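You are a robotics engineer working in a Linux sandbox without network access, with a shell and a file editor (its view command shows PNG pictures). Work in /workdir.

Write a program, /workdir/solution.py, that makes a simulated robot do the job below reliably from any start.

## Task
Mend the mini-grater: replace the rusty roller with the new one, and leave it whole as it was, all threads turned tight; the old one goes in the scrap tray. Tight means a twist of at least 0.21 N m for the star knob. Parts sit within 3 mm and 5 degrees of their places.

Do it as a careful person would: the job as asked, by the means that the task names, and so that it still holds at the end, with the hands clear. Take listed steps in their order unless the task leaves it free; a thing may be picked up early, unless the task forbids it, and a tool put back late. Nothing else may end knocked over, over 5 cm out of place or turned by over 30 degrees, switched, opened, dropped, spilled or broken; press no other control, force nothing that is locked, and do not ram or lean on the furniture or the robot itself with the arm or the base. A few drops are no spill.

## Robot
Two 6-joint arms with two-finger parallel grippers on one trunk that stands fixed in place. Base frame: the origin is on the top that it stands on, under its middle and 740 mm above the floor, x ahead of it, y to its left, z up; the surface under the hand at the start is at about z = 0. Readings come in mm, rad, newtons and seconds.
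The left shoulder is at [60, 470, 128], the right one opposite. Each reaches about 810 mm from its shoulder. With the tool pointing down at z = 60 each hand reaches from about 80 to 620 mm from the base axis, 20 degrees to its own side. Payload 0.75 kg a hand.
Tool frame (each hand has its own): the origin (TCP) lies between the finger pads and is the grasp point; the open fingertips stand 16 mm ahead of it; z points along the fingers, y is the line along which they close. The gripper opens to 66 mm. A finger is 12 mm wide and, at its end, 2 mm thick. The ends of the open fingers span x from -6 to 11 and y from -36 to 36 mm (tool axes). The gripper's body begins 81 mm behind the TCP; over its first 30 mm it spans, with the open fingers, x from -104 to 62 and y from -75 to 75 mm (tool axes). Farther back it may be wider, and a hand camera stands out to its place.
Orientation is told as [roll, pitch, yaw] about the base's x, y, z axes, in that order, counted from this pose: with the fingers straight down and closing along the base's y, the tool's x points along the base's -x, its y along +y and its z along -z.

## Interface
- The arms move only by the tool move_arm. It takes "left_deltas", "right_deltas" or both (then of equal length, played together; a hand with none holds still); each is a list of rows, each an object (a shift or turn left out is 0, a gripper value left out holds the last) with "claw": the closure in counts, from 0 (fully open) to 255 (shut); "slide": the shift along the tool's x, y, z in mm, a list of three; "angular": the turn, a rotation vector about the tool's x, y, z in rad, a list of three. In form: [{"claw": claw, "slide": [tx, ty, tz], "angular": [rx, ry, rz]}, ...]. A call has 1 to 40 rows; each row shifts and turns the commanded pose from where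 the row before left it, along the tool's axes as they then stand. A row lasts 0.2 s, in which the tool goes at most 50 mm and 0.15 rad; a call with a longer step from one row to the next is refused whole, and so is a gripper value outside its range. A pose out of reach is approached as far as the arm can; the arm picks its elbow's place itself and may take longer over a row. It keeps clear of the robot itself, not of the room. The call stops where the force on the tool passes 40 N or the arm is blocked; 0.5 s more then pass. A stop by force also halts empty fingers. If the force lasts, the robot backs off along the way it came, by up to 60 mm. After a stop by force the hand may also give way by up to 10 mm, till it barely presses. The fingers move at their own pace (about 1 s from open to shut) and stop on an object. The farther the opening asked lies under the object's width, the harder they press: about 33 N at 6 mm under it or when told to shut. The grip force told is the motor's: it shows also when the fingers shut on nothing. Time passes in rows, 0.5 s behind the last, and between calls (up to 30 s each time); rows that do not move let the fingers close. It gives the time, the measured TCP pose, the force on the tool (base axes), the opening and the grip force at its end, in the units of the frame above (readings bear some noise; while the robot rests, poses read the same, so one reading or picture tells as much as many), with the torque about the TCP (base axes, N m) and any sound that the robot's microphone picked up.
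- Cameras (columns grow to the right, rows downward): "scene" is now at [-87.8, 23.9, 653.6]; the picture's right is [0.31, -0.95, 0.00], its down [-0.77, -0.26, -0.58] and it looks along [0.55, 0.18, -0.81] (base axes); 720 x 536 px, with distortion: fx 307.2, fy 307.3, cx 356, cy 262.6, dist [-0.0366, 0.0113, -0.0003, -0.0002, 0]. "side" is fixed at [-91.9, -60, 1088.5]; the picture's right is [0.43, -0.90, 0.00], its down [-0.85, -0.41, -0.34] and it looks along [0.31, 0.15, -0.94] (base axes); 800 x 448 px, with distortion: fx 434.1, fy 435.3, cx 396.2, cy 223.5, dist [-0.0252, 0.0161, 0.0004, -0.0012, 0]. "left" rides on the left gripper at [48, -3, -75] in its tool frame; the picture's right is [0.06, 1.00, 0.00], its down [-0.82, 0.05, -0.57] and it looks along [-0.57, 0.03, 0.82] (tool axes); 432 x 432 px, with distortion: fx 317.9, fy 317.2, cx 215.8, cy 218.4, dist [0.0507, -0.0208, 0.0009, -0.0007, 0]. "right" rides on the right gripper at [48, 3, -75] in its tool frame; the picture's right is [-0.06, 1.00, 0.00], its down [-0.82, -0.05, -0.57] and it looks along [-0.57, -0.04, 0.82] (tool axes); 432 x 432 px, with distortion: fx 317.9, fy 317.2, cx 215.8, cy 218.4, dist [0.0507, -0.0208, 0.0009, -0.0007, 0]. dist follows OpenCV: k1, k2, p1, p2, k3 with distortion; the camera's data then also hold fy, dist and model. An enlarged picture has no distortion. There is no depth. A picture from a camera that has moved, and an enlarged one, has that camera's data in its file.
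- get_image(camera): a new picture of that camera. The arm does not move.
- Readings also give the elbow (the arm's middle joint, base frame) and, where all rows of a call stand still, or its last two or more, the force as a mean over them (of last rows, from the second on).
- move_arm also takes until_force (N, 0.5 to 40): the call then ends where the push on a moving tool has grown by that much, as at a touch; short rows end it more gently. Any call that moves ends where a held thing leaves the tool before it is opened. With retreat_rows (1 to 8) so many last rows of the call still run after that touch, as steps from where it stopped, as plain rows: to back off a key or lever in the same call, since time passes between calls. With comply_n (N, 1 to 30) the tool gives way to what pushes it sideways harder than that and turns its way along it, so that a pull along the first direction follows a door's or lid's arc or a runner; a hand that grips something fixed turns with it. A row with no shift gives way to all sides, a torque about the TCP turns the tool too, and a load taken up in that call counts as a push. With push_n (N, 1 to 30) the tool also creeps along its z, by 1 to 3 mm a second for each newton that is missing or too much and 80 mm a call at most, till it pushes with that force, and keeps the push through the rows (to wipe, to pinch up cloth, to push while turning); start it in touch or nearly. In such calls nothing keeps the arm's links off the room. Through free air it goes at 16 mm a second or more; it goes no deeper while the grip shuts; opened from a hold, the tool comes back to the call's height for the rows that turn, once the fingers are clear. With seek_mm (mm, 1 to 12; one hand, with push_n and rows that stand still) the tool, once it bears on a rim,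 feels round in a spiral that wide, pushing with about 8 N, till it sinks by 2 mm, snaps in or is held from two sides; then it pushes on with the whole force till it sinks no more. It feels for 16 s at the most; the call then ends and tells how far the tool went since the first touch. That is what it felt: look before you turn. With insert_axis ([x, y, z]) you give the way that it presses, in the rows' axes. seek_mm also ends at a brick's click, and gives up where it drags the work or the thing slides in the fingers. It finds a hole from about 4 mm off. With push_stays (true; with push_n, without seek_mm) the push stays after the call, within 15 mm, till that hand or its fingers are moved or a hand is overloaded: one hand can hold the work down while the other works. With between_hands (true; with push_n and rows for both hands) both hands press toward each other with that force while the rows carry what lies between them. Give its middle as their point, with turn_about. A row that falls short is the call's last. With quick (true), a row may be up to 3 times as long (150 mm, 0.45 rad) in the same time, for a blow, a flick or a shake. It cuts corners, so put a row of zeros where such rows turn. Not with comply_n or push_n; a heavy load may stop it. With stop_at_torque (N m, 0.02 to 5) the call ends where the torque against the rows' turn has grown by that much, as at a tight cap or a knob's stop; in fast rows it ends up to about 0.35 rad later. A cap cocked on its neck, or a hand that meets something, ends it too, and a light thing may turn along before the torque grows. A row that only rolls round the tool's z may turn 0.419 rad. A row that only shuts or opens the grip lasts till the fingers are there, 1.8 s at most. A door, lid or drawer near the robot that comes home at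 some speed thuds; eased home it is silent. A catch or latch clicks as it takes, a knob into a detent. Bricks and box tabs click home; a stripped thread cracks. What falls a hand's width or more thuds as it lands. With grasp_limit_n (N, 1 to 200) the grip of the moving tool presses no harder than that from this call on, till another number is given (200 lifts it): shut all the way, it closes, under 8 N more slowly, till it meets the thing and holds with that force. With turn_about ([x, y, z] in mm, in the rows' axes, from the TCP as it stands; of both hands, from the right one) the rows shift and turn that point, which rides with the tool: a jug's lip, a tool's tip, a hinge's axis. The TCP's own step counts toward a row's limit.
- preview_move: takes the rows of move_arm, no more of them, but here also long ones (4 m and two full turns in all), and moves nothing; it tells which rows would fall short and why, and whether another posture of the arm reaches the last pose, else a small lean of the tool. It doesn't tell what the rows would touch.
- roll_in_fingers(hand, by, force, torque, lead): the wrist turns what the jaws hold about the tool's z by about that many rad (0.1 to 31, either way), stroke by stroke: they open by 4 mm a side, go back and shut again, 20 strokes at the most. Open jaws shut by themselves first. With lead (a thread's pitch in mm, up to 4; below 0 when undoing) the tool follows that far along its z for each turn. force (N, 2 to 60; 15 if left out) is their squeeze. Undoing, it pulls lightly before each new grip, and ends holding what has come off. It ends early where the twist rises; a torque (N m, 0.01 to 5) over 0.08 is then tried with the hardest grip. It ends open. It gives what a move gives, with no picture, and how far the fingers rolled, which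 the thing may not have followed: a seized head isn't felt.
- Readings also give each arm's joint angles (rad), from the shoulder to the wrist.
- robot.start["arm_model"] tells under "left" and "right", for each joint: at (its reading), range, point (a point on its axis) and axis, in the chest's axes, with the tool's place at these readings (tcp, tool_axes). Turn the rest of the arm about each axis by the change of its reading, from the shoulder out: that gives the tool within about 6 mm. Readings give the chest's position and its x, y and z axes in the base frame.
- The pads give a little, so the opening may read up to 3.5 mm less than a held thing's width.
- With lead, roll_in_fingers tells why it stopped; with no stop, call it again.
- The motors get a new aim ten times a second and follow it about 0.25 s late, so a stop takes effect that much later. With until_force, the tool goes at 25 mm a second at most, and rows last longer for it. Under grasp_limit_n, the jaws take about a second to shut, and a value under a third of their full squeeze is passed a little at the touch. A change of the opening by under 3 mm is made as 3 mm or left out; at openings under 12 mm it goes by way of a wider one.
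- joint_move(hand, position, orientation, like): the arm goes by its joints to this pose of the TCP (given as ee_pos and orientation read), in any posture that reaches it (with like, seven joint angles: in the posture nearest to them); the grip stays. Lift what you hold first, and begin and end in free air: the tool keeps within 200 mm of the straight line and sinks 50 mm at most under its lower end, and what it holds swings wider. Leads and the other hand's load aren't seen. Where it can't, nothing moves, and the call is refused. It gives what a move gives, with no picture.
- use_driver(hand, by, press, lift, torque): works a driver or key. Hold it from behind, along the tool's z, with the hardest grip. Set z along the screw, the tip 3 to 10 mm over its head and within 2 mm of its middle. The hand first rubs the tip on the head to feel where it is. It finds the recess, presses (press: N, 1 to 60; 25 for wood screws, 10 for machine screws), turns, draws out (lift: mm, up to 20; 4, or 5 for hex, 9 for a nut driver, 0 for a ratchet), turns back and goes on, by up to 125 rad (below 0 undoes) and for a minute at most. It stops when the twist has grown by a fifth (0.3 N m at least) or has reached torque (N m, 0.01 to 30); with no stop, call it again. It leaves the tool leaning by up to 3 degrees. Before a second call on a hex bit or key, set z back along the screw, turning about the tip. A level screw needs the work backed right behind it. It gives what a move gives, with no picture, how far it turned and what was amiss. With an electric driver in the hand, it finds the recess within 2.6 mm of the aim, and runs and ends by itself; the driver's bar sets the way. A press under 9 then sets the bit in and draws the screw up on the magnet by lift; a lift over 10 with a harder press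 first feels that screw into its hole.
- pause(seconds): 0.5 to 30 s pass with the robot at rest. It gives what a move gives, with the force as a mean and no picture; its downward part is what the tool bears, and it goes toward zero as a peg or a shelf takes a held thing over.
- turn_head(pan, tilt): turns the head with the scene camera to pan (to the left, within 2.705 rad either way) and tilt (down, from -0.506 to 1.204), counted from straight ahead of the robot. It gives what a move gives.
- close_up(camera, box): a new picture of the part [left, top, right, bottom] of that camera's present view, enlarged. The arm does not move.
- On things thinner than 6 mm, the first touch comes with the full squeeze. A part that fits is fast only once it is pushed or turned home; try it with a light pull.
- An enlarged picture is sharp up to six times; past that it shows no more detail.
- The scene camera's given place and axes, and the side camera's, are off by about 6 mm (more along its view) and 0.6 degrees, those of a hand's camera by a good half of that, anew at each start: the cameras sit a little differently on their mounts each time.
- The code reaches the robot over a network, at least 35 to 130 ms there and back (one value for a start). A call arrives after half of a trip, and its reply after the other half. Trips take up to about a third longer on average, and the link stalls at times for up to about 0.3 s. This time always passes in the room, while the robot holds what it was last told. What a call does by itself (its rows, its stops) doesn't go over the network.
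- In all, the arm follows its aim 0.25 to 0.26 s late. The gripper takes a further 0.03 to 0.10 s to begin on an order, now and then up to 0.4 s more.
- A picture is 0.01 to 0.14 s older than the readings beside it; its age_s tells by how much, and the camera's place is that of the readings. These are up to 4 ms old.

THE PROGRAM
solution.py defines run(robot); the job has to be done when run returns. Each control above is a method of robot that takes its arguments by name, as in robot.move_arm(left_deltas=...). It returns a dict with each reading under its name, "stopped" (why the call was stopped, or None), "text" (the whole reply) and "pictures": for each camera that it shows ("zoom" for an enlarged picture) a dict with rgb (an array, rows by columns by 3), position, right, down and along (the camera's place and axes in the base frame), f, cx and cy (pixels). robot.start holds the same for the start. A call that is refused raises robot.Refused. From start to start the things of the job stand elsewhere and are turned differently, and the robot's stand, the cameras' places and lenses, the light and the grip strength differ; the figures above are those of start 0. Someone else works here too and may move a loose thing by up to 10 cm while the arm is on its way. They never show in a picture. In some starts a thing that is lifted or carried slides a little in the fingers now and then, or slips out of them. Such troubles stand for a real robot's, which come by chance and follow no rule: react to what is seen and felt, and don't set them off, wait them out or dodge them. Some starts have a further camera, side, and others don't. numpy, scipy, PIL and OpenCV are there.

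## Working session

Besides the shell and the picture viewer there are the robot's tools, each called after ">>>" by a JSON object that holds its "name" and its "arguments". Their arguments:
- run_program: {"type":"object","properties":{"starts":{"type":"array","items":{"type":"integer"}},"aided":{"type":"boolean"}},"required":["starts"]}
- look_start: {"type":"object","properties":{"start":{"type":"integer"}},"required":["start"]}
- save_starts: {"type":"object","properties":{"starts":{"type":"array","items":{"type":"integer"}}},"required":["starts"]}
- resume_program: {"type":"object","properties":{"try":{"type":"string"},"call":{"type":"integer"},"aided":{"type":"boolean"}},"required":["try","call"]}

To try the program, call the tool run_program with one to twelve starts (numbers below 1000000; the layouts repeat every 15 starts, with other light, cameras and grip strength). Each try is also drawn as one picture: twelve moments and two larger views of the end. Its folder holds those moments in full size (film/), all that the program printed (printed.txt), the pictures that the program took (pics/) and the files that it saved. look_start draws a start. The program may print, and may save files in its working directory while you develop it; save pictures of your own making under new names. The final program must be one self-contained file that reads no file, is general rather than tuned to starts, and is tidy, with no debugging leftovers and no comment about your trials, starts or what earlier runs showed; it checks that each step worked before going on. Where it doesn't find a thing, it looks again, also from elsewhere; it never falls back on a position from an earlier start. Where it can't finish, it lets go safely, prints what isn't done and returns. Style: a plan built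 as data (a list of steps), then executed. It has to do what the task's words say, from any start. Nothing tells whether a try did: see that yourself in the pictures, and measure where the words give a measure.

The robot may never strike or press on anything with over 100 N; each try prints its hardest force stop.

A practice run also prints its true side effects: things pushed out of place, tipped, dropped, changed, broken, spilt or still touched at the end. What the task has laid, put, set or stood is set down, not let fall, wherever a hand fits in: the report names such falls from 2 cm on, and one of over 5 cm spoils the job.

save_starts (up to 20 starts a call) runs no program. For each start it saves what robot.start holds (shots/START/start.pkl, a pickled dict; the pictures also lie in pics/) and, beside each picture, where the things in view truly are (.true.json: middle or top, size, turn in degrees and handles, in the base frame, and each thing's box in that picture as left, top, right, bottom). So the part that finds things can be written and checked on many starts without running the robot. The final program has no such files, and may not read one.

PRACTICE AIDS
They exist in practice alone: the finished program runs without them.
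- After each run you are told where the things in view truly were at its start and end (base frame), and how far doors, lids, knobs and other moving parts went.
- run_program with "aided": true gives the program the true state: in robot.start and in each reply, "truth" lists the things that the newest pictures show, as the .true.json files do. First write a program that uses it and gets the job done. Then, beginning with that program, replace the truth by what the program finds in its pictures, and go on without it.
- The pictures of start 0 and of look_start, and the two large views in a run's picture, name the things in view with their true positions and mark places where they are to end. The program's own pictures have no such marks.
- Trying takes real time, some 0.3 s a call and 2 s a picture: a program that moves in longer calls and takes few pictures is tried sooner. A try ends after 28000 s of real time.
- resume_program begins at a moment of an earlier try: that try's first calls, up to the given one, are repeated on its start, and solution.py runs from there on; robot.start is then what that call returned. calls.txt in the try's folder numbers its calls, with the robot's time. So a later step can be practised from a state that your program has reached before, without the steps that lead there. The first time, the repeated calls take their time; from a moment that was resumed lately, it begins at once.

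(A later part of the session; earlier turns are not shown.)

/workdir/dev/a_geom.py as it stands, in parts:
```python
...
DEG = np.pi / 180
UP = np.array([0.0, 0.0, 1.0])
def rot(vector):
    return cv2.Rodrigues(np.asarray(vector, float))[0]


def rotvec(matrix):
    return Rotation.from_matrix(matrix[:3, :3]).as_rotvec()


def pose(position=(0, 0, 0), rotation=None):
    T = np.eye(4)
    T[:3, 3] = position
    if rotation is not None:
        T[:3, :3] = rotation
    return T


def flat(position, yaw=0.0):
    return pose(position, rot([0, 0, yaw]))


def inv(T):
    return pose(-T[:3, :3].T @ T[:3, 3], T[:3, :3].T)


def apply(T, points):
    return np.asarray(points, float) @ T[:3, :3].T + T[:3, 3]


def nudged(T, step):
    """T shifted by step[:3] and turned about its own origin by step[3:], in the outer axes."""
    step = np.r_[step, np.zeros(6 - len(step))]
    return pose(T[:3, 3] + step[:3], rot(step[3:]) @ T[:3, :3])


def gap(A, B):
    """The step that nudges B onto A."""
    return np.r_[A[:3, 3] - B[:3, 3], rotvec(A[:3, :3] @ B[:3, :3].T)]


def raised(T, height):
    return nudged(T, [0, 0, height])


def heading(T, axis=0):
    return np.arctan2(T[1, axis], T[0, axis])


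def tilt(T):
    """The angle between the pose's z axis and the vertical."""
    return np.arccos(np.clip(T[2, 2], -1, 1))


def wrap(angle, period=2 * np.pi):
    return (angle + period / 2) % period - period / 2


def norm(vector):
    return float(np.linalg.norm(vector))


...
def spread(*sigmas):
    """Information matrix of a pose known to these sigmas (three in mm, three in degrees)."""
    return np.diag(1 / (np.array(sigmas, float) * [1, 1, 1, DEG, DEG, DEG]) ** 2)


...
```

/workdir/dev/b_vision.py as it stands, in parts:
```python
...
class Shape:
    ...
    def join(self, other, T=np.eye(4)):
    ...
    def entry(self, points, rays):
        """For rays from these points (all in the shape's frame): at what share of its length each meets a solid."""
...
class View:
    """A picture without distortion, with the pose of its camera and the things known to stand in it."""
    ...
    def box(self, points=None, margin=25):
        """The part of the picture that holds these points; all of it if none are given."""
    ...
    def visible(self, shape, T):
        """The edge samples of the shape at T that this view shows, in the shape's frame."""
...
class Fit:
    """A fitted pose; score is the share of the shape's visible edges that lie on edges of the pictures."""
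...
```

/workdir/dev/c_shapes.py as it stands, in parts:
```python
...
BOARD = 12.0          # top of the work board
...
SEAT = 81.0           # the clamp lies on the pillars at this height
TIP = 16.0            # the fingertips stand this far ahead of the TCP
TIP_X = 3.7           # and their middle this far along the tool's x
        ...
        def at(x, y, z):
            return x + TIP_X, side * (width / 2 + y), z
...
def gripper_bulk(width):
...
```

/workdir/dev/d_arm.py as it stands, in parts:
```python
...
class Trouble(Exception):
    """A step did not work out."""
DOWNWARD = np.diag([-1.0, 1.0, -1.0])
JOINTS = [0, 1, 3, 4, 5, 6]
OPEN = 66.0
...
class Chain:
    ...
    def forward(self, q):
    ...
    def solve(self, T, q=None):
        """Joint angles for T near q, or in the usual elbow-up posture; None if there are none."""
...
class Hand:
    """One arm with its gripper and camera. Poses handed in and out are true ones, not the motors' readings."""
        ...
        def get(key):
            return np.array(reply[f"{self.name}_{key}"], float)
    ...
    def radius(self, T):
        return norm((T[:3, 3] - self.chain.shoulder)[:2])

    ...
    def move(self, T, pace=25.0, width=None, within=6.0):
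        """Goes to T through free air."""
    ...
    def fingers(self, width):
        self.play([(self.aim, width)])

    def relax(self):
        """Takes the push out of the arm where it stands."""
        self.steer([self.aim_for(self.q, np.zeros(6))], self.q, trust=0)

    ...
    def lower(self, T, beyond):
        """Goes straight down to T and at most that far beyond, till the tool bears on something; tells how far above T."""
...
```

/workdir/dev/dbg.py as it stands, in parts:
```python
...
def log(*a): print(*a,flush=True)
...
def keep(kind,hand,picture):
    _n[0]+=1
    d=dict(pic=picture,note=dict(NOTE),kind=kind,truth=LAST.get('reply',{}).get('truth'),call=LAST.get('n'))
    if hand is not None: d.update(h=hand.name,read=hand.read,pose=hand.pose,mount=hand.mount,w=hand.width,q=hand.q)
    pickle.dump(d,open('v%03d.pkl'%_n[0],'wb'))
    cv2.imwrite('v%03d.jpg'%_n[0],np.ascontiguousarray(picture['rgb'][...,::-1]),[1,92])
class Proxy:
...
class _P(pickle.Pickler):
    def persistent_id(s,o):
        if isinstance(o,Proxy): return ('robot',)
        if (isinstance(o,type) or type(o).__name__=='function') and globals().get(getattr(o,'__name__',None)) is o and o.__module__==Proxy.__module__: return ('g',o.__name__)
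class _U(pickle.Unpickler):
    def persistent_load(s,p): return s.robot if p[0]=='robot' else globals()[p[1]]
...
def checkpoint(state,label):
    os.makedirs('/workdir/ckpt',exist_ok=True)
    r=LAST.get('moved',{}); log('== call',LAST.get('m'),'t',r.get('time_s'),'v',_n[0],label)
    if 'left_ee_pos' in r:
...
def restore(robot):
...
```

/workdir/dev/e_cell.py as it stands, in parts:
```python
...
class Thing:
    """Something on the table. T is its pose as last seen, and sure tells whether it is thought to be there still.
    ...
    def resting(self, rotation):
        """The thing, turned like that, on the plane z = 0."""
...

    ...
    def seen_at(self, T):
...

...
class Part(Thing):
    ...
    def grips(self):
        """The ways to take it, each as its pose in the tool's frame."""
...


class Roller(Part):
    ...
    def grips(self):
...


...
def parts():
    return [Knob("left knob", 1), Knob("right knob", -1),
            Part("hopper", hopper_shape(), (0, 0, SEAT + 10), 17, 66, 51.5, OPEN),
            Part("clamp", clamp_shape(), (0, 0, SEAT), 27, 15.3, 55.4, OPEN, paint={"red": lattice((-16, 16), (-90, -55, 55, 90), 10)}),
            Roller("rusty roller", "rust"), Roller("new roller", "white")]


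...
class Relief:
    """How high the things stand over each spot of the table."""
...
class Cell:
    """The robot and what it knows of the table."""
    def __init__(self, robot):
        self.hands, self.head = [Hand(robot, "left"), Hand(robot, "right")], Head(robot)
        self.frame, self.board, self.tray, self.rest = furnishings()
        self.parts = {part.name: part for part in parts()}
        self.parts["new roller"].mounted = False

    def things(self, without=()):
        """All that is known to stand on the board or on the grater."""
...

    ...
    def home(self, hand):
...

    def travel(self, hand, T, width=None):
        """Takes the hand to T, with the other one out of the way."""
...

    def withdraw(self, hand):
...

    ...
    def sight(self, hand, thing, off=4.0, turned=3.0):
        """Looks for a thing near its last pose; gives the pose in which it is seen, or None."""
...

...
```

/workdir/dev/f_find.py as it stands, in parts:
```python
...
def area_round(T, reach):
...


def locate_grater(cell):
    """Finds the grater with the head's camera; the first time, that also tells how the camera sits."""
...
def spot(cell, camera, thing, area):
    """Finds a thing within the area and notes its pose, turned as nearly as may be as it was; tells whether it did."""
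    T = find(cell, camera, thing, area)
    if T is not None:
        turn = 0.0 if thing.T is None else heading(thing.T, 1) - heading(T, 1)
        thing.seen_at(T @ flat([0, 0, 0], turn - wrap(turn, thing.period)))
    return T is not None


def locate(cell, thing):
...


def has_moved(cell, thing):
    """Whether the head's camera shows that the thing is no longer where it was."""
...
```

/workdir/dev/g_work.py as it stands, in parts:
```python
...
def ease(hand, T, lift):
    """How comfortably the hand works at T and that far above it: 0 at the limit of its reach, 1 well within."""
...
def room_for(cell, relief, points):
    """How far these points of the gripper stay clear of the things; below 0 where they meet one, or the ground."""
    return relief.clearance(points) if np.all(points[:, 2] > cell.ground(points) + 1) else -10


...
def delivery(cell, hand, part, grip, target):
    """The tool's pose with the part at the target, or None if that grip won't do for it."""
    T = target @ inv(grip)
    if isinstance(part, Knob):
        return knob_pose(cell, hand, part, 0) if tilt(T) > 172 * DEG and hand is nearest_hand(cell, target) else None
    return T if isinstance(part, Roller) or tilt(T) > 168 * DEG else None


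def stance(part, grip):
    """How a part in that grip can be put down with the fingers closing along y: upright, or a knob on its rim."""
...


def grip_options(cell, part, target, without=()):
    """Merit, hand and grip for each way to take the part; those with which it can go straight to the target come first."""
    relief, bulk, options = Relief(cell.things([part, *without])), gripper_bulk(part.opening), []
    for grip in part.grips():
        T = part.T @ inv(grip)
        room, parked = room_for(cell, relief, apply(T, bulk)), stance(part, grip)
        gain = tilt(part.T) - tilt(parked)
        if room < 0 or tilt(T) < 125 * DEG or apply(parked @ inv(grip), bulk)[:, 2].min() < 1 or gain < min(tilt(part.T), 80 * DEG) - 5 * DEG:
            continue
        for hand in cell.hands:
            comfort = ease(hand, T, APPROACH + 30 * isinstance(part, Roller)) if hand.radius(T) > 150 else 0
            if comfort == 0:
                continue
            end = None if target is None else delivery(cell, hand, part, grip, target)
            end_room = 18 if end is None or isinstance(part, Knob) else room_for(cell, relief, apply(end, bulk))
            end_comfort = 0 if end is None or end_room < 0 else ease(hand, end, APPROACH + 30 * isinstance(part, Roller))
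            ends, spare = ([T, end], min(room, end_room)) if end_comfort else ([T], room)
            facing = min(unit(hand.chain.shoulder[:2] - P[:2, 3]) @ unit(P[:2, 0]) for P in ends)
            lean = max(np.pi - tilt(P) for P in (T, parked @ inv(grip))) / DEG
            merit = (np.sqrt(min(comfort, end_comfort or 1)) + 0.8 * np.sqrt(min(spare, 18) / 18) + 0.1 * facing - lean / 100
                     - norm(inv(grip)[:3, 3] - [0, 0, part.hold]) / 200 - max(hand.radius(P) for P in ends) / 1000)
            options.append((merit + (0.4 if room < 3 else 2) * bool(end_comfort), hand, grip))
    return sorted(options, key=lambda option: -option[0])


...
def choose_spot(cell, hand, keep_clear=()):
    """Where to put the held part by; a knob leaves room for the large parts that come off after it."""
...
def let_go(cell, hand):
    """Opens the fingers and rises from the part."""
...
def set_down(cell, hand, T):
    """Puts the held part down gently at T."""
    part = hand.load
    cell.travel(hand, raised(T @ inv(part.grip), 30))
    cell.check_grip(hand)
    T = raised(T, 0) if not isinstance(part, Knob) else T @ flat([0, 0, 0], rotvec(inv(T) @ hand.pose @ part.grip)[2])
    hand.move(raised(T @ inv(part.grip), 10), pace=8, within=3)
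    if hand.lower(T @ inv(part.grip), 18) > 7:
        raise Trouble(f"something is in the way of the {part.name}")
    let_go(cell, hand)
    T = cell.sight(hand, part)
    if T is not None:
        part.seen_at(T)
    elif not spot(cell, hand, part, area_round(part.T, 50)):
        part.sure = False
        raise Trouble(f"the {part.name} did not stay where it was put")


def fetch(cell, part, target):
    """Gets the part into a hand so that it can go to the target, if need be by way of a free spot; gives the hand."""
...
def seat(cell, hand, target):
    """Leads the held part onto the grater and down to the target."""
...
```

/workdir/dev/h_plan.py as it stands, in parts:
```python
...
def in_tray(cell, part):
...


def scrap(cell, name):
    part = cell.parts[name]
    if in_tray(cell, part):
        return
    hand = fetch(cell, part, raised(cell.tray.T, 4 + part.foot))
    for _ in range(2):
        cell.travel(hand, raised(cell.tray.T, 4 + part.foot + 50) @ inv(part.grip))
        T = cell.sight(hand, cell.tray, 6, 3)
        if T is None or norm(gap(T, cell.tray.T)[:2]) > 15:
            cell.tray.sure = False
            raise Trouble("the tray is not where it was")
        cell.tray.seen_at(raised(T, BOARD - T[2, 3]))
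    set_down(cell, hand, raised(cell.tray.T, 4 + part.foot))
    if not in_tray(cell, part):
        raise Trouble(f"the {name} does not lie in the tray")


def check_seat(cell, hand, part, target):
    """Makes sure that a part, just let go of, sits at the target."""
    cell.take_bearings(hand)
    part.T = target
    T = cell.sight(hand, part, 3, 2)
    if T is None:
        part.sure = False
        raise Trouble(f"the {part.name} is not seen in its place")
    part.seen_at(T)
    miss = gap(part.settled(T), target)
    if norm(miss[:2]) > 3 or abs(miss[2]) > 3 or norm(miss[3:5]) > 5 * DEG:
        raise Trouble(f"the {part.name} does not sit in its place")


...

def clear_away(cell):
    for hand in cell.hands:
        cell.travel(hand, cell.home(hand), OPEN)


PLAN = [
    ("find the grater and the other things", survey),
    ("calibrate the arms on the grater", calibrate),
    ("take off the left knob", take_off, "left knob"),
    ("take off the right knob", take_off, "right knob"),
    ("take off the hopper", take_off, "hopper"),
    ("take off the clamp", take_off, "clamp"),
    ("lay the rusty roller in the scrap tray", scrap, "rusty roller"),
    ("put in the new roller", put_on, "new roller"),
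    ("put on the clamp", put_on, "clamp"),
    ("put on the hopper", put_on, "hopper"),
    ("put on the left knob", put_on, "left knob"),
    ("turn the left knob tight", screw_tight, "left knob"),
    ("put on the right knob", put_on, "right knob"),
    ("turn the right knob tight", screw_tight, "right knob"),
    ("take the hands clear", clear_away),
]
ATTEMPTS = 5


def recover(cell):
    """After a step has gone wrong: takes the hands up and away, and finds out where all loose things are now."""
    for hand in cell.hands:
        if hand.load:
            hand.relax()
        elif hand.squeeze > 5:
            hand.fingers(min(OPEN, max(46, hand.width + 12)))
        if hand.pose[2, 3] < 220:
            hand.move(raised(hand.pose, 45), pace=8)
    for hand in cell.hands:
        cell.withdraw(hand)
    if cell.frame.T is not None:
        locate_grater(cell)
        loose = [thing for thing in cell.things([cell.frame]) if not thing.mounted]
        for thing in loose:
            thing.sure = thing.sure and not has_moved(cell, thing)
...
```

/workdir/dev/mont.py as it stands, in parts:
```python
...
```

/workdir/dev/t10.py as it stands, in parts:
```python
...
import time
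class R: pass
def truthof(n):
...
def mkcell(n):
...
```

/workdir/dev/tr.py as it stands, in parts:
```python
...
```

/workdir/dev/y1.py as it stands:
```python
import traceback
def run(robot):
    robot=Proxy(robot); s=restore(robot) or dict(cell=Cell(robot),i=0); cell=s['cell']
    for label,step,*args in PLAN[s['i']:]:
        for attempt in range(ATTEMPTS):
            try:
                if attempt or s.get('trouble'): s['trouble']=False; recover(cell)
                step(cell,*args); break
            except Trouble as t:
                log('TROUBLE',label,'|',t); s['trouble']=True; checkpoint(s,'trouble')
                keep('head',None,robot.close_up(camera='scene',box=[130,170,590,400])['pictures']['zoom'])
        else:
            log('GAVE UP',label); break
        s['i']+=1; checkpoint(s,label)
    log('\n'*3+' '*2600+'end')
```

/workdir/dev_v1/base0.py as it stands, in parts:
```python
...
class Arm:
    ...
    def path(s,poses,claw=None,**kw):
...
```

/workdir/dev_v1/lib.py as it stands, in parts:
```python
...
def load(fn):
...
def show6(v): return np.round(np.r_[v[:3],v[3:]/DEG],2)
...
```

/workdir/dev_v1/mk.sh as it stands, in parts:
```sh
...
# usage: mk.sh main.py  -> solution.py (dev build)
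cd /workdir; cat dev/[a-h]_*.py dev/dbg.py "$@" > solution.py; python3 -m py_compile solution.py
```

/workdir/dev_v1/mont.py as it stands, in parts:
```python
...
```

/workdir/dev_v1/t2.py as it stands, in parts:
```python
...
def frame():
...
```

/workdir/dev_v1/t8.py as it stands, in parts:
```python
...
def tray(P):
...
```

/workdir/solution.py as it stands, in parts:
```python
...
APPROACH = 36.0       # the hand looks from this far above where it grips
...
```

```bash
cd /workdir; export OMP_NUM_THREADS=1; cat > /tmp/d1.py <<'E'
import sys; sys.path.insert(0,'/workdir/dev')
from t10 import *
cell=mkcell(0)
for n in ('left knob','right knob'): cell.parts[n].mounted=False; cell.parts[n].T=None
part=cell.parts['hopper']
relief, bulk = Relief(cell.things([part])), gripper_bulk(part.opening)
for grip in part.grips():
    T = part.T @ inv(grip)
    room, parked = room_for(cell, relief, apply(T, bulk)), stance(part, grip)
    print(room, parked, tilt(T)/DEG, apply(parked @ inv(grip), bulk)[:, 2].min(), [ (h.radius(T),ease(h,T,APPROACH)) for h in cell.hands])
print(grip_options(cell,part,None))
E
python3 /tmp/d1.py; python3 dev/t10.py 0
```

```text
24 [[ 0. -1.  0.  0.]
 [ 1.  0.  0.  0.]
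 [ 0.  0.  1.  0.]
 [ 0.  0.  0.  1.]] 180.0 50.0 [(494.36223561271345, 1.0), (531.208075992826, 0.2522498266885573)]
24 [[ 0.  1.  0.  0.]
 [-1.  0.  0.  0.]
 [ 0.  0.  1.  0.]
 [ 0.  0.  0.  1.]] 180.0 50.0 [(494.36223561271345, 1.0), (531.208075992826, 0.24892468391774003)]
[(np.float64(1.3966439067643217), <lib.Hand object at 0x7f0776c746e0>, array([[-0.,  1.,  0.,  0.],
       [ 1.,  0.,  0.,  0.],
       [ 0.,  0., -1., 66.],
       [ 0.,  0.,  0.,  1.]])), (np.float64(1.2146316220102513), <lib.Hand object at 0x7f0776c746e0>, array([[-0., -1.,  0.,  0.],
       [-1.,  0.,  0.,  0.],
       [ 0.,  0., -1., 66.],
       [ 0.,  0.,  0.,  1.]])), (np.float64(0.8599768476538682), <lib.Hand object at 0x7f0776f35950>, array([[-0., -1.,  0.,  0.],
       [-1.,  0.,  0.,  0.],
       [ 0.,  0., -1., 66.],
       [ 0.,  0.,  0.,  1.]])), (np.float64(0.6787753130971631), <lib.Hand object at 0x7f0776f35950>, array([[-0.,  1.,  0.,  0.],
       [ 1.,  0.,  0.,  0.],
       [ 0.,  0., -1., 66.],
       [ 0.,  0.,  0.,  1.]]))]Traceback (most recent call last):
  File "/workdir/dev/t10.py", line 21, in <module>
    else: m,h,p.grip=grip_options(cell,p,None)[0]; T=p.T@inv(p.grip)
                     ~~~~~~~~~~~~~~~~~~~~~~~~~^^^
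IndexError: list index out of range
```

```bash
cd /workdir; grep -n "clamp" dev_v1/*.py | head -20; python3 dev/tr.py runs/036_start1 clamp | head -20; grep -n "clamp" runs/036_start1/printed.txt | head -30
```

```text
dev_v1/c_shapes.py:7:SEAT = 81.0           # the clamp lies on the pillars at this height
dev_v1/c_shapes.py:72:def clamp_shape():
dev_v1/e_cell.py:37:            Part("clamp", clamp_shape(), (0, 0, SEAT), entry=27, hold=15.3, width=55.4, opening=OPEN),
dev_v1/g_work.py:80:    for later in (cell.parts["hopper"], cell.parts["clamp"]):
dev_v1/t10.py:18:    for name in ('left knob','right knob','hopper','clamp'):
dev_v1/t8.py:5:def clamp(P):
dev_v1/t8.py:56:if which=='clamp':
dev_v1/t8.py:58:    ims,P,it=go('c',clamp,PC,['y'],[(16,n,C,on+[RO]) for n in range(41,54)]+[(18,n,C,on+[RO]) for n in (1,2,3,4)]+[(18,9,C2,[]),(19,19,C2,[]),(19,20,C2,[]),(19,16,C2,[])]); pick=(0,2,15,17,18,12)
dev_v1/t9.py:2:G=flat([265,20,0]); FR,CL,HO,RO,KN=frame_shape(),clamp_shape(),hopper_shape(),roller_shape(),knob_shape()
dev_v1/t9.py:12:print('clamp')
dev_v1/x1.py:7:    S=frame_shape().join(clamp_shape(),flat([0,0,81])).join(hopper_shape(),flat([0,0,91]))
dev_v1/x4.py:16:    S=frame_shape().join(clamp_shape(),flat([0,0,81])).join(hopper_shape(),flat([0,0,91]))
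dev_v1/x4.py:54:    def clamp():
dev_v1/x4.py:56:        S2=frame_shape().join(clamp_shape(),flat([0,0,81]))
dev_v1/x4.py:71:    for label,f in [('begin',begin),('kr',lambda:knob('right')),('kl',lambda:knob('left')),('hopper',hopper),('tour',tour),('clamp',clamp),('park',park),('tour',tour),('roller',roller),('tour',tour)][s['i']:]:
dev_v1/x6.py:3:    CL=clamp_shape(); FR=Shape().join(frame_shape()).join(roller_shape(),flat([0,0,74]))
dev_v1/x7.py:7:    S=frame_shape().join(clamp_shape(),flat([0,0,81])).join(hopper_shape(),flat([0,0,91])); K=knob_shape()
dev_v1/x8.py:7:    S=frame_shape().join(clamp_shape(),flat([0,0,81])).join(hopper_shape(),flat([0,0,91])); K=knob_shape()
dev_v1/x8.py:23:    S=frame_shape().join(clamp_shape(),flat([0,0,81]))
dev_v1/y1.py:8:PLAN=[(survey,),(calibrate,),(take_off,'left knob'),(take_off,'right knob'),(take_off,'hopper'),(take_off,'clamp'),(scrap,'rusty roller'),
v001 call 4 head  red bearing clamp [265.0, 120.0, 86.0] yaw -90.0 tilt 0
v042 call 300 left [258. 118. 132.] red bearing clamp [265.0, 120.0, 120.0] yaw -90.0 tilt 1
v043 call 305 left [357. 360.  58.] red bearing clamp [362.0, 364.0, 46.0] yaw -90.0 tilt 0
v044 call 313 left [356. 361.  65.] red bearing clamp [362.0, 365.0, 17.0] yaw -90.0 tilt 0
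v061 call 391 left [354. 362.  43.] red bearing clamp [359.0, 365.0, 32.0] yaw -90.0 tilt 0
v062 call 395 left [259. 119. 148.] red bearing clamp [267.0, 121.0, 136.0] yaw -90.0 tilt 0
v064 call 399 left [259. 120. 133.] red bearing clamp [266.0, 121.0, 121.0] yaw -90.0 tilt 2
v067 call 406 left [259. 116. 120.] red bearing clamp [266.0, 119.0, 109.0] yaw -90.0 tilt 1
v068 call 418 left [260. 116. 137.] red bearing clamp [267.0, 118.0, 126.0] yaw -90.0 tilt 4
v069 call 423 left [258. 119. 132.] red bearing clamp [266.0, 121.0, 121.0] yaw -90.0 tilt 2
v072 call 432 left [258. 118. 119.] red bearing clamp [265.0, 120.0, 108.0] yaw -90.0 tilt 1
v073 call 442 left [258. 119. 133.] red bearing clamp [266.0, 120.0, 86.0] yaw -90.0 tilt 0
72:   grip clamp 55.4 [0.87, 0.87] 334 [-0.27  0.47 -0.04  0.15  0.01 -0.07]
74:   grip clamp 55.4 [0.91, 0.91] 328 [ 0.51 -0.21  0.45 -0.07 -0.16 -0.08]
76:   sight clamp 0.96 341 0.4 [-0.25 -0.66  1.13 -0.11 -0.09  0.12]
77:== call 312 t 630.3 v 44 take off the clamp
114:   sight clamp 0.98 340 0.42 [ 0.16  0.24 -0.13  0.14  0.41 -0.22]
118:   grip clamp 55.4 [0.91, 0.91] 330 [-0.56  0.36 -0.21 -0.14 -0.34 -0.27]
121:   grip clamp 55.4 [0.93, 0.93] 335 [-0.89  0.11  0.58  0.13  0.27  0.08]
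124:   grip clamp 55.4 [0.97, 0.97] 334 [ 1.06  0.06  0.31 -0.02 -0.01 -0.05]
128:   grip clamp 55.4 [0.98, 0.98] 328 [-1.19  0.13 -0.38 -0.23 -0.11  0.13]
132:   grip clamp 55.4 [0.97, 0.96] 327 [ 0.4  -0.03 -0.    0.06  4.19  0.12]
135:   grip clamp 55.4 [0.96, 0.96] 333 [ 0.48  0.5   0.16 -0.13  0.26  0.02]
139:   grip clamp 55.4 [0.99, 0.99] 327 [-1.94 -0.59  0.22 -0.1  -0.15 -0.02]
142:   sight clamp 0.96 305 0.47 [ 0.55 -1.79 -0.83  0.25  0.79  0.09]
143:== call 441 t 791.8 v 74 put on the clamp
```

```bash
cd /workdir; export OMP_NUM_THREADS=1; sed -i 's/(0, 0, SEAT), 27, 15.3, 55.4/(0, 0, SEAT), 27, 16.3, 55.4/' dev/e_cell.py
sed -i 's/points\[:, 2\] > cell.ground(points) + 1) else/points[:, 2] > cell.ground(points)) else/; s/bulk)\[:, 2\].min() < 1 or gain/bulk)[:, 2].min() < 0 or gain/' dev/g_work.py; nproc; for n in 0 1 2 3 4 5 6 7 8 9 10 11 12 13 14; do echo $n; done | xargs -P 8 -n 1 python3 dev/t10.py
```

```text
1
0 20.0 l -77,158,0 r24/12 | r 100,-167,0 r24/18 | l 102,244,0 r24/24 | l 200,124,0 r24/18 | l m3.0 l0 r24 | r m3.3 l0 r24 | l m3.1 l0 r18 | l m3.4 l0 r24 | l m3.3 l0 r18 | r m3.4 l0 r18 47s
3 -30.0 l 100,168,0 r24/18 | r -75,-155,0 r18/12 | r 86,-248,0 r24/24 | r 192,-140,0 r24/18 | l m2.9 l-6 r24 | r m2.9 l0 r6 | r m3.1 l0 r18 | r m3.4 l0 r24 | l m3.4 l0 r24 | r m3.3 l0 r18 48s
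4 -80.0 l 100,168,0 r24/18 | r -69,-177,0 r24/18 | r 86,-248,0 r24/24 | r 200,-128,0 r24/18 | l m2.7 l-18 r12 | r m2.9 l0 r6 | r m3.1 l0 r18 | r m3.4 l0 r24 | l m3.4 l0 r24 | r m3.5 l0 r18 48s
5 -80.0 l 100,168,0 r24/18 | r -69,-177,0 r24/18 | r 86,-248,0 r24/24 | r 200,-128,0 r24/18 | l m2.7 l-18 r12 | r m3.3 l0 r18 | r m3.1 l0 r18 | r m3.4 l0 r24 | l m3.4 l0 r24 | r m3.5 l0 r18 49s
1 120.0 l -77,158,0 r24/12 | l -77,-153,0 r24/9 | l 102,244,0 r24/24 | l 200,100,0 r24/18 | l m3.1 l0 r24 | r m2.8 l29 r24 | l m3.1 l0 r18 | l m3.4 l0 r24 | l m3.5 l0 r18 | l m3.3 l0 r24 50s
6 -30.0 l 100,168,0 r24/18 | r 12,-359,0 r24/24 | r 86,-248,0 r24/24 | r 192,-140,0 r24/18 | l m2.9 l-6 r24 | r m3.2 l0 r24 | r m3.1 l0 r18 | r m3.4 l0 r24 | l m3.4 l0 r24 | r m3.5 l0 r18 50s
7 -30.0 l 100,168,0 r24/18 | r 12,-359,0 r24/24 | r 86,-248,0 r24/24 | r 192,-140,0 r24/18 | l m2.9 l-6 r24 | r m3.4 l0 r24 | r m3.1 l0 r18 | r m3.4 l0 r24 | l m3.4 l0 r24 | r m3.5 l0 r18 52s
2 120.0 l -77,158,0 r24/12 | l 212,252,0 r24/24 | l 102,244,0 r24/24 | l 200,100,0 r24/18 | l m3.1 l0 r24 | l m3.1 l-6 r18 | l m3.1 l0 r18 | l m3.4 l0 r24 | l m3.5 l0 r18 | l m3.4 l0 r24 54s
8 120.0 l -77,158,0 r24/12 | l -77,-153,0 r24/9 | l 102,244,0 r24/24 | l 200,100,0 r24/18 | l m3.1 l0 r24 | r m2.6 l-24 r18 | l m3.1 l0 r18 | l m3.4 l0 r24 | l m3.5 l0 r18 | l m3.3 l0 r24 42s
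9 20.0 l -77,158,0 r24/12 | r 100,-167,0 r24/18 | l 102,244,0 r24/24 | l 200,124,0 r24/18 | l m3.0 l0 r24 | r m3.3 l0 r24 | l m3.1 l0 r18 | l m3.4 l0 r24 | l m3.3 l0 r18 | r m3.4 l0 r18 42s
10 120.0 l -77,158,0 r24/12 | l -77,-153,0 r24/9 | l 102,244,0 r24/24 | l 200,100,0 r24/18 | l m3.1 l0 r24 | r m2.8 l30 r24 | l m3.1 l0 r18 | l m3.4 l0 r24 | l m3.5 l0 r18 | l m3.3 l0 r24 42s
13 20.0 l -77,158,0 r24/12 | r 100,-167,0 r24/18 | l 102,244,0 r24/24 | l 200,124,0 r24/18 | l m3.0 l0 r24 | r m2.9 l0 r6 | l m3.1 l0 r18 | l m3.4 l0 r24 | l m3.3 l0 r18 | r m3.4 l0 r18 41s
11 -30.0 l 100,168,0 r24/18 | r 12,-359,0 r24/24 | r 86,-248,0 r24/24 | r 192,-140,0 r24/18 | l m2.9 l-6 r24 | r m3.4 l0 r24 | r m3.1 l0 r18 | r m3.4 l0 r24 | l m3.4 l0 r24 | r m3.5 l0 r18 42s
12 -30.0 l 100,168,0 r24/18 | r 12,-359,0 r24/24 | r 86,-248,0 r24/24 | r 192,-140,0 r24/18 | l m2.9 l-6 r24 | r m2.9 l0 r6 | r m3.1 l0 r18 | r m3.4 l0 r24 | l m3.4 l0 r24 | r m3.5 l0 r18 42s
14 -30.0 l 100,168,0 r24/18 | r 12,-359,0 r24/24 | r 86,-248,0 r24/24 | r 192,-140,0 r24/18 | l m2.9 l-6 r24 | r m3.3 l0 r24 | r m3.1 l0 r18 | r m3.4 l0 r24 | l m3.4 l0 r24 | r m3.5 l0 r18 40s
```

```bash
cd /workdir; python3 - <<'E'
import re
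def sub(f,a,b,n=1):
    s=open(f).read(); assert s.count(a)>=1,(f,a); open(f,'w').write(s.replace(a,b,n))
sub('dev/f_find.py','turn = 0.0 if thing.T is None else heading(thing.T, 1) - heading(T, 1)','turn = heading(cell.frame.T if thing.T is None else thing.T, 1) - heading(T, 1)')
sub('dev/g_work.py','''    T = raised(T, 0) if not isinstance(part, Knob) else T @ flat([0, 0, 0], rotvec(inv(T) @ hand.pose @ part.grip)[2])
''','''    if isinstance(part, Knob):
        T = T @ flat([0, 0, 0], rotvec(inv(T) @ hand.pose @ part.grip)[2])
''')
s=open('dev/h_plan.py').read()
a=s.index('def scrap('); b=s.index('def check_seat(')
s=s[:a]+'''def scrap(cell, name):
    def bed():
        turn = heading(part.T, 1) - heading(cell.tray.T, 1)
        return cell.tray.T @ flat([0, 0, TRAY_FLOOR + part.foot], turn - wrap(turn, np.pi))

    part = cell.parts[name]
    if in_tray(cell, part):
        return
    hand = fetch(cell, part, bed())
    for _ in range(2):
        cell.travel(hand, raised(bed(), 50) @ inv(part.grip))
        T = cell.sight(hand, cell.tray, 6, 3)
        if T is None or norm(gap(T, cell.tray.T)[:2]) > 15:
            cell.tray.sure = False
            raise Trouble("the tray is not where it was")
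        cell.tray.seen_at(raised(T, BOARD - T[2, 3]))
    set_down(cell, hand, bed())
    if not in_tray(cell, part):
        raise Trouble(f"the {name} does not lie in the tray")


'''+s[b:]
a=s.index('def clear_away(')
s=s[:a]+'''def clear_away(cell):
    for hand in cell.hands:
        cell.travel(hand, cell.home(hand), OPEN)


def inspect(cell):
    look_round(cell)
    scrap(cell, "rusty roller")
    clear_away(cell)


PLAN = [
    ("find the grater and the other things", survey),
    ("calibrate the arms on the grater", calibrate),
    ("take off the left knob", take_off, "left knob"),
    ("take off the right knob", take_off, "right knob"),
    ("take off the hopper", take_off, "hopper"),
    ("take off the clamp", take_off, "clamp"),
    ("lay the rusty roller in the scrap tray", scrap, "rusty roller"),
    ("put in the new roller", put_on, "new roller"),
    ("put on the clamp", put_on, "clamp"),
    ("put on the hopper", put_on, "hopper"),
    ("put on the left knob", put_on, "left knob"),
    ("turn the left knob tight", screw_tight, "left knob"),
    ("put on the right knob", put_on, "right knob"),
    ("turn the right knob tight", screw_tight, "right knob"),
    ("look the work over with the hands clear", inspect),
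]
ATTEMPTS = 6


# ---------------------------------------------------------------- carrying out the plan

def back_off(cell, hand):
    """Takes the push out of the hand, and the hand up from whatever it is at."""
    if hand.load:
        hand.relax()
    elif hand.squeeze > 5:
        hand.fingers(min(OPEN, max(46, hand.width + 12)))
    if hand.pose[2, 3] < 220:
        hand.move(raised(hand.pose, 45), pace=8)


def recover(cell):
    """After a step has gone wrong: takes the hands up and away, and finds out where all loose things are now."""
    for hand in cell.hands:
        back_off(cell, hand)
    if cell.frame.T is not None:
        look_round(cell)


def put_by(cell, hand):
    set_down(cell, hand, choose_spot(cell, hand))


def put_down_here(cell, hand):
    hand.lower(hand.pose, hand.pose[2, 3])
    let_go(cell, hand)


def give_up(cell):
    """Puts down what the hands still hold and takes them clear, as far as that can be done."""
    for hand in sorted(cell.hands, key=lambda hand: hand.load is None):
        for measure in (put_by, put_down_here):
            if hand.load:
                works(cell, measure, hand)
        works(cell, back_off, hand)
    works(cell, clear_away)


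def works(cell, step, *arguments):
    """Carries out a step; tells whether it worked, and prints why if it didn't."""
    try:
        step(cell, *arguments)
    except (Trouble, cell.Refused) as trouble:
        print(f"Trouble: {trouble}.")
        return False
    return True
'''
open('dev/h_plan.py','w').write(s)
open('dev/f_find.py','a').write('''

def look_round(cell):
    """Takes the hands out of the head's view and finds out where the grater and all loose things are now."""
    for hand in cell.hands:
        cell.withdraw(hand)
    locate_grater(cell)
    loose = [thing for thing in cell.things([cell.frame]) if not thing.mounted]
    for thing in loose:
        thing.sure = thing.sure and not has_moved(cell, thing)
    for thing in loose:
        if thing is cell.rest and not thing.sure:
            spot(cell, cell.head, thing, area_round(thing.T, 140))
        elif not thing.sure:
            locate(cell, thing)
''')
sub('dev/e_cell.py','        self.frame, self.board, self.tray','        self.Refused = robot.Refused\n        self.frame, self.board, self.tray')
sub('dev/c_shapes.py','TIP = 16.0 ','TRAY_FLOOR = 4.0      # thickness of the scrap tray\'s floor\nTIP = 16.0 ')
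open('dev/z_run.py','w').write('''

def run(robot):
    cell = Cell(robot)
    for index, (label, step, *arguments) in enumerate(PLAN):
        if not any((attempt == 0 or works(cell, recover)) and works(cell, step, *arguments) for attempt in range(ATTEMPTS)):
            give_up(cell)
            print("Not done: " + "; ".join(entry[0] for entry in PLAN[index:]) + ".")
            return
        print(f"Done: {label}.")
''')
open('dev/y1.py','w').write('''import traceback
def run(robot):
    robot=Proxy(robot); s=restore(robot) or dict(cell=Cell(robot),i=0); cell=s['cell']; cell.Refused=robot.Refused
    for label,step,*args in PLAN[s['i']:]:
        for attempt in range(ATTEMPTS):
            if (not s.get('trouble') or works(cell,recover)) and works(cell,step,*args): s['trouble']=False; break
            log('TROUBLE',label); s['trouble']=True; checkpoint(s,'trouble')
            keep('head',None,robot.close_up(camera='scene',box=[130,170,590,400])['pictures']['zoom'])
        else:
            log('GAVE UP',label); give_up(cell); break
        s['i']+=1; checkpoint(s,label)
    log('\\n'*3+' '*2600+'end')
''')
sub('dev/dbg.py',"        if isinstance(o,Proxy): return ('robot',)\n","        if isinstance(o,Proxy): return ('robot',)\n        if isinstance(o,type) and o.__name__=='Refused': return ('g','Trouble')\n")
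sub('dev/t10.py',"class R: pass","class R: Refused=KeyError")
E
python3 -c "import pyflakes" ; cat dev/t13.py dev/t14.py | head -40; python3 - <<'E'
import pickle
s=pickle.load(open('/workdir/shots/0/start.pkl','rb')); print(s.keys()); print({k:(v if k!='rgb' else v.shape) for k,v in s['pictures']['scene'].items()})
import glob
d=pickle.load(open('/workdir/runs/036_start1/v010.pkl','rb')); print({k:(v if k!='rgb' else v.shape) for k,v in d['pic'].items()})
E
```

```text
from ck import *
cell=ck('684.8'); p=cell.parts['new roller']; print(p.T, cell.rest.T[:3,3])
for t in cell.things([p]):
    r=Relief([t]); print(t.name,t.T[:3,3],[r.clearance(apply(p.T@inv(g),gripper_bulk(p.opening))) for g in p.grips[8::18]])
ims=[]
cell=ck('797.3'); hop=cell.parts['hopper']
for f in sorted(glob.glob('runs/036_start6/v0[789]*.pkl')):
    d=pickle.load(open(f,'rb'))
    if 'h' not in d: print(f,d['call'],d['pic']['f'],[ (x['name'][:9],x['centre']) for x in d['truth'] if 'centre' in x and ('hop' in x['name'] or 'frame' in x['name'])] if isinstance(d['truth'],list) else [(x['name'][:9],x['centre']) for x in d['truth']['things'] if 'centre' in x and ('hop' in x['name'] or 'frame' in x['name'])])
from ck import *
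cell=ck('797.3'); hop=cell.parts['hopper']; G=cell.frame.T; ims=[]
for k in (82,86,91,95):
    v=loadv(f'runs/036_start6/v0{k}.pkl'); v.T=v.told@cell.head.mount
    h=pickle.load(open(f'runs/036_start6/v0{k-1}.pkl','rb'))
    T=raised(G@hop.seat,26); base=[(gripper_screen(51.5),h['pose'])]
    v.screens=base+[(hop.shape,T)]
    g=search(cell.assembly(),G,[v],spread(2,2,1,.2,.2,.4)); v.T=G@inv(g.T)@v.T
    v.screens=base+[(cell.assembly(),G)]
    f=search(hop.shape,T,[v],spread(2,2,4,3,1,1)); print(k,g.score,f.score,show6(gap(f.T,G@hop.seat)),np.sqrt(np.diag(np.linalg.inv(f.information)))/[1,1,1,DEG,DEG,DEG])
    if k in(82,95):
        im=draw(v,[(hop.shape,f.T)],2); v.screens=base+[(hop.shape,f.T)]; im=draw(v,[(Shape(),G),(cell.assembly(),G)],2,im); ims.append(im[150:950])
cv2.imwrite('pics/m.png',np.vstack(ims))
dict_keys(['stopped', 'text', 'time_s', 'left_ee_pos', 'left_orientation', 'left_wrist_force', 'left_moment', 'left_width', 'left_gripper_force', 'left_joint angles', 'left_elbow', 'right_ee_pos', 'right_orientation', 'right_wrist_force', 'right_moment', 'right_width', 'right_gripper_force', 'right_joint angles', 'right_elbow', 'chest position', 'chest axes', 'head pan, tilt', 'pictures', 'arm_model'])
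{'position': array([-87.8,  23.9, 653.6]), 'right': array([ 0.3145, -0.9493,  0.    ]), 'down': array([-0.7723, -0.2559, -0.5814]), 'along': array([ 0.5519,  0.1829, -0.8136]), 'f': 307.2, 'cx': 356.0, 'cy': 262.6, 'fy': 307.3, 'dist': array([-0.0366,  0.0113, -0.0003, -0.0002,  0.    ]), 'model': 'radial', 'age_s': 0.111, 'rgb': (536, 720, 3)}
{'position': array([-8.710e+01, -1.000e-01,  6.499e+02]), 'right': array([-0.001, -1.   ,  0.   ]), 'down': array([-0.8412,  0.0009, -0.5408]), 'along': array([ 5.408e-01, -6.000e-04, -8.412e-01]), 'f': 291.5, 'cx': 355.6, 'cy': 264.4, 'age_s': 0.071, 'rgb': (540, 720, 3)}Traceback (most recent call last):
  File "<string>", line 1, in <module>
    import pyflakes
ModuleNotFoundError: No module named 'pyflakes'
```

```bash
cd /workdir; cat > dev/mock.py <<'E'
# ideal world for checking the program's logic offline
import sys; sys.path.insert(0,'/workdir/dev')
import lib; from lib import *
from t10 import truthof
exec(open('/workdir/dev/z_run.py').read(),lib.__dict__)
class World:
    class Refused(Exception): pass
    def __init__(s,n,events):
        s.start=pickle.load(open(f'/workdir/shots/{n}/start.pkl','rb')); s.state=dict(s.start); t=truthof(n); s.events=events
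        c=t['steel hopper']['centre']; G=s.G=flat([c[0],c[1],0]); x=t['new roller']
        s.parts={p.name:p for p in parts()}; s.T={p.name:G@p.seat for p in s.parts.values()}
        s.T.update({'grater':G,'board':G@flat([70,0,12]),'tray':G@flat([-20,270,12]),'roller rest':G@flat([0,-250,12]),'new roller':flat(x['centre'],(x['yaw']+90)*DEG)})
        s.h={k:Hand(s,k) for k in ('left','right')}; s.aim={k:h.read.copy() for k,h in s.h.items()}; s.held={}; s.turn={'left knob':0,'right knob':0}; s.n=0; s.pan=0; s.lifts={}
    def floor(s,name,T):
        p=s.parts[name]; seat=s.G@p.seat
        if norm(gap(T,seat)[:2])<4: return seat[2,3]+(min(7,s.turn[name]/360*1.25) if name in s.turn else 0)
        return 12+4*(norm(gap(T,s.T['tray'])[:2])<30)+p.resting(T[:3,:3])[2,3] if name!='new roller' or norm(gap(T,s.T['roller rest'])[:2])>15 else 40
    def move_arm(s,left_deltas=None,right_deltas=None,**o):
        k='left' if left_deltas else 'right'; h=s.h[k]; s.n+=1; mz=0; stopped=None
        for row in left_deltas or right_deltas:
            assert norm(row['slide'])<=50 and norm(row['angular'])<=0.419
            before=h.read; s.aim[k]=s.aim[k]@pose(row['slide'],rot(row['angular'])); T=s.aim[k].copy()
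            q=h.chain.solve(T,h.q); q[1]-=max(0,h.radius(T)/12000-.006)/2; T=h.chain.forward(q)[0]; fz=0
            if k in s.held:
                name,g=s.held[k]; P=T@g
                if name in s.turn and norm(gap(P,s.G@s.parts[name].seat)[:2])<4 and P[2,3]<102:
                    s.turn[name]+=gap(T,before)[5]/DEG; mz=max(0,-s.turn[name]*.02); s.turn[name]=min(s.turn[name],2100)
                    if mz>o.get('stop_at_torque',9): stopped='torque'
                    s.T[name]=flat((s.G@s.parts[name].seat)[:3,3]+[0,0,s.floor(name,P)-93],heading(P)); s.held[k]=name,inv(T)@s.T[name]
                else:
                    d=s.floor(name,P)-P[2,3]
                    if d>0: T=raised(T,d); fz=4*d; q=h.chain.solve(T,q)
                    s.T[name]=T@g
                    e=s.events.get(('slip',name,s.lifts[name]))
                    if e is not None and d<-10: s.T[name]=e(s); del s.held[k]; h.width=0; print('*** slip',name)
            h.read,h.q=T,q
            for name in s.T:
                e=s.events.get(('move',name,s.lifts.get(name,0)))
                if e and k not in s.held and norm(gap(T,s.T[name])[:3])<70 and s.n>s.last+12: s.T[name]=e(s); del s.events['move',name,s.lifts.get(name,0)]; print('*** moved',name)
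            if 'claw' in row:
                w=66*(1-row['claw']/255)
                if w>5:
                    if k in s.held: s.last=s.n
                    s.held.pop(k,None); h.width=w
                elif k not in s.held:
                    h.width=0
                    for name,p in s.parts.items():
                        if np.linalg.norm(apply(inv(T)@s.T[name],p.bulk.mean(0))/[1,.4,2])<25 and not (name=='clamp' and norm(gap(s.T['hopper'],s.T[name])[:3])<15):
                            s.held[k]=name,inv(T)@s.T[name]; h.width=p.width
                            if name not in s.turn or s.turn[name]>2000 or s.T[name][2,3]<80: s.lifts[name]=s.lifts.get(name,0)+(s.n>s.last+5)
                            s.lifts.setdefault(name,0); break
            if stopped: s.aim[k]=T.copy(); break
        a=np.zeros(7); a[JOINTS]=h.q
        s.state.update({k+'_ee_pos':T[:3,3],k+'_orientation':Rotation.from_matrix(T[:3,:3]@DOWNWARD).as_euler('xyz'),k+'_joint angles':a,k+'_width':h.width,k+'_gripper_force':30*(k in s.held or h.width==0),k+'_wrist_force':[0,0,fz],k+'_moment':[0,0,mz],'stopped':stopped})
        return dict(s.state)
    last=0
    def turn_head(s,pan,tilt): s.pan=pan
    def close_up(s,camera,box):
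        p=s.start['pictures'][camera]; v=View(p); T=v.told
        if camera!='scene': T=s.h[camera].read@s.h[camera].lens.in_hand
        else: T=flat([0,0,0],s.pan-s.start['head pan, tilt'][0])@T
        z=v.size[0]/(box[2]-box[0]); assert z>=.99 and box[0]>=0 and box[2]<=v.size[0] and box[3]<=v.size[1],box
        return {'pictures':{'zoom':dict(rgb=p['rgb'],f=v.f*z,cx=(v.centre[0]-box[0])*z,cy=(v.centre[1]-box[1])*z,position=T[:3,3],right=T[:3,0],down=T[:3,1],along=T[:3,2])}}
def play(n,events,verbose=False):
    w=World(n,events); names={}
    def true_of(shape,T):
        name=names.get(id(shape))
        if name is None: return w.G if len(shape.points)>500 else np.eye(4)
        P=w.T[name]
        if 'knob' in name: P=P@flat([0,0,0],rotvec(inv(P)@T)[2])
        return P
    def fake(shape,T,views,prior,**k):
        P=true_of(shape,T); views[0].visible(shape,T)
        return Fit(P,prior+spread(.2,.2,.2,.1,.1,.1),.9,200) if norm(gap(P,T)[:3])<20 else Fit(T,prior,.3,100)
    lib.search=lib.refine=fake
    lib.guesses=lambda cell,thing,view,area:[w.T[thing.name] if np.all((w.T[thing.name][:2,3]>area[0])&(w.T[thing.name][:2,3]<area[1])) else flat([*area[0],12])]
    lib.Thing.tint=lambda s,v,T,sh=None:[.6]
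    old=lib.Thing.__init__
    def init(s,name,shape,*a,**k):
        old(s,name,shape,*a,**k); keepalive.append(shape)
        if name!='grater': names[id(shape)]=name
    keepalive=[]; lib.Thing.__init__=init
    lib.log=lambda *a:print(*a) if verbose or 'grip choice' in a[0] else None
    lib.run(w); lib.Thing.__init__=old
    print(w.n,{k:show6(gap(w.T[k],w.G@p.seat))[:5].tolist() for k,p in w.parts.items()},w.turn)
def lying(name,x,y,angle,yaw): return lambda s:nudged(s.parts[name].resting(rot([0,0,yaw*DEG])@rot([angle*DEG,0,0])),s.G[:3,3]+[x,y,12])
CASES={'plain':(0,{}),
 'a':(4,{('slip','left knob',1):lying('left knob',-10,150,90,30),('slip','new roller',1):lying('new roller',-30,-170,0,70),('move','clamp',1):lying('clamp',190,-40,0,8)}),
 'b':(1,{('slip','right knob',1):lying('right knob',-90,-60,180,30),('slip','rusty roller',1):lying('rusty roller',-95,20,0,10),('move','tray',0):lambda s:nudged(s.T['tray'],[-20,50,0,0,0,.1])}),
 'c':(3,{('slip','left knob',2):lying('left knob',10,170,43,200),('slip','hopper',1):lambda s:nudged(s.G,[3,6,107])}),}
if __name__=='__main__':
    for k in sys.argv[1:]:
        if k!='-v': print('=====',k); play(*CASES[k],'-v' in sys.argv)
E
export OMP_NUM_THREADS=1; time python3 dev/mock.py plain 2>&1 | tail -40
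```

```text
===== plain
Done: find the grater and the other things.
Done: calibrate the arms on the grater.
Done: take off the left knob.
Trouble: the right arm falls short of [266. -69. 160.].
Done: take off the right knob.
   grip choice hopper left 1.4 4 0 0 [ 0.  0. 66.]
Trouble: something is in the left hand's way.
   grip choice hopper left 1.4 4 0 0 [ 0.  0. 66.]
Trouble: something is in the left hand's way.
   grip choice hopper left 1.4 4 0 0 [ 0.  0. 66.]
Trouble: something is in the left hand's way.
   grip choice hopper left 1.4 4 0 0 [ 0.  0. 66.]
Trouble: something is in the left hand's way.
   grip choice hopper left 1.4 4 0 0 [ 0.  0. 66.]
Trouble: something is in the left hand's way.
   grip choice hopper left 1.4 4 0 0 [ 0.  0. 66.]
Trouble: something is in the left hand's way.
Not done: take off the hopper; take off the clamp; lay the rusty roller in the scrap tray; put in the new roller; put on the clamp; put on the hopper; put on the left knob; turn the left knob tight; put on the right knob; turn the right knob tight; look the work over with the hands clear.
410 {'left knob': [-80.54, 77.41, -81.0, 1.82, 1.32], 'right knob': [103.87, -78.44, -81.0, -2.13, -0.58], 'hopper': [0.0, 0.0, 0.0, 0.0, 0.0], 'clamp': [0.0, 0.0, 0.0, 0.0, 0.0], 'rusty roller': [0.0, 0.0, 0.0, 0.0, 0.0], 'new roller': [-61.0, -227.3, -41.0, 0.0, 0.0]} {'left knob': np.float64(2100.0), 'right knob': np.float64(2100.0)}
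real	0m14.084s
user	0m13.742s
sys	0m0.462s
```

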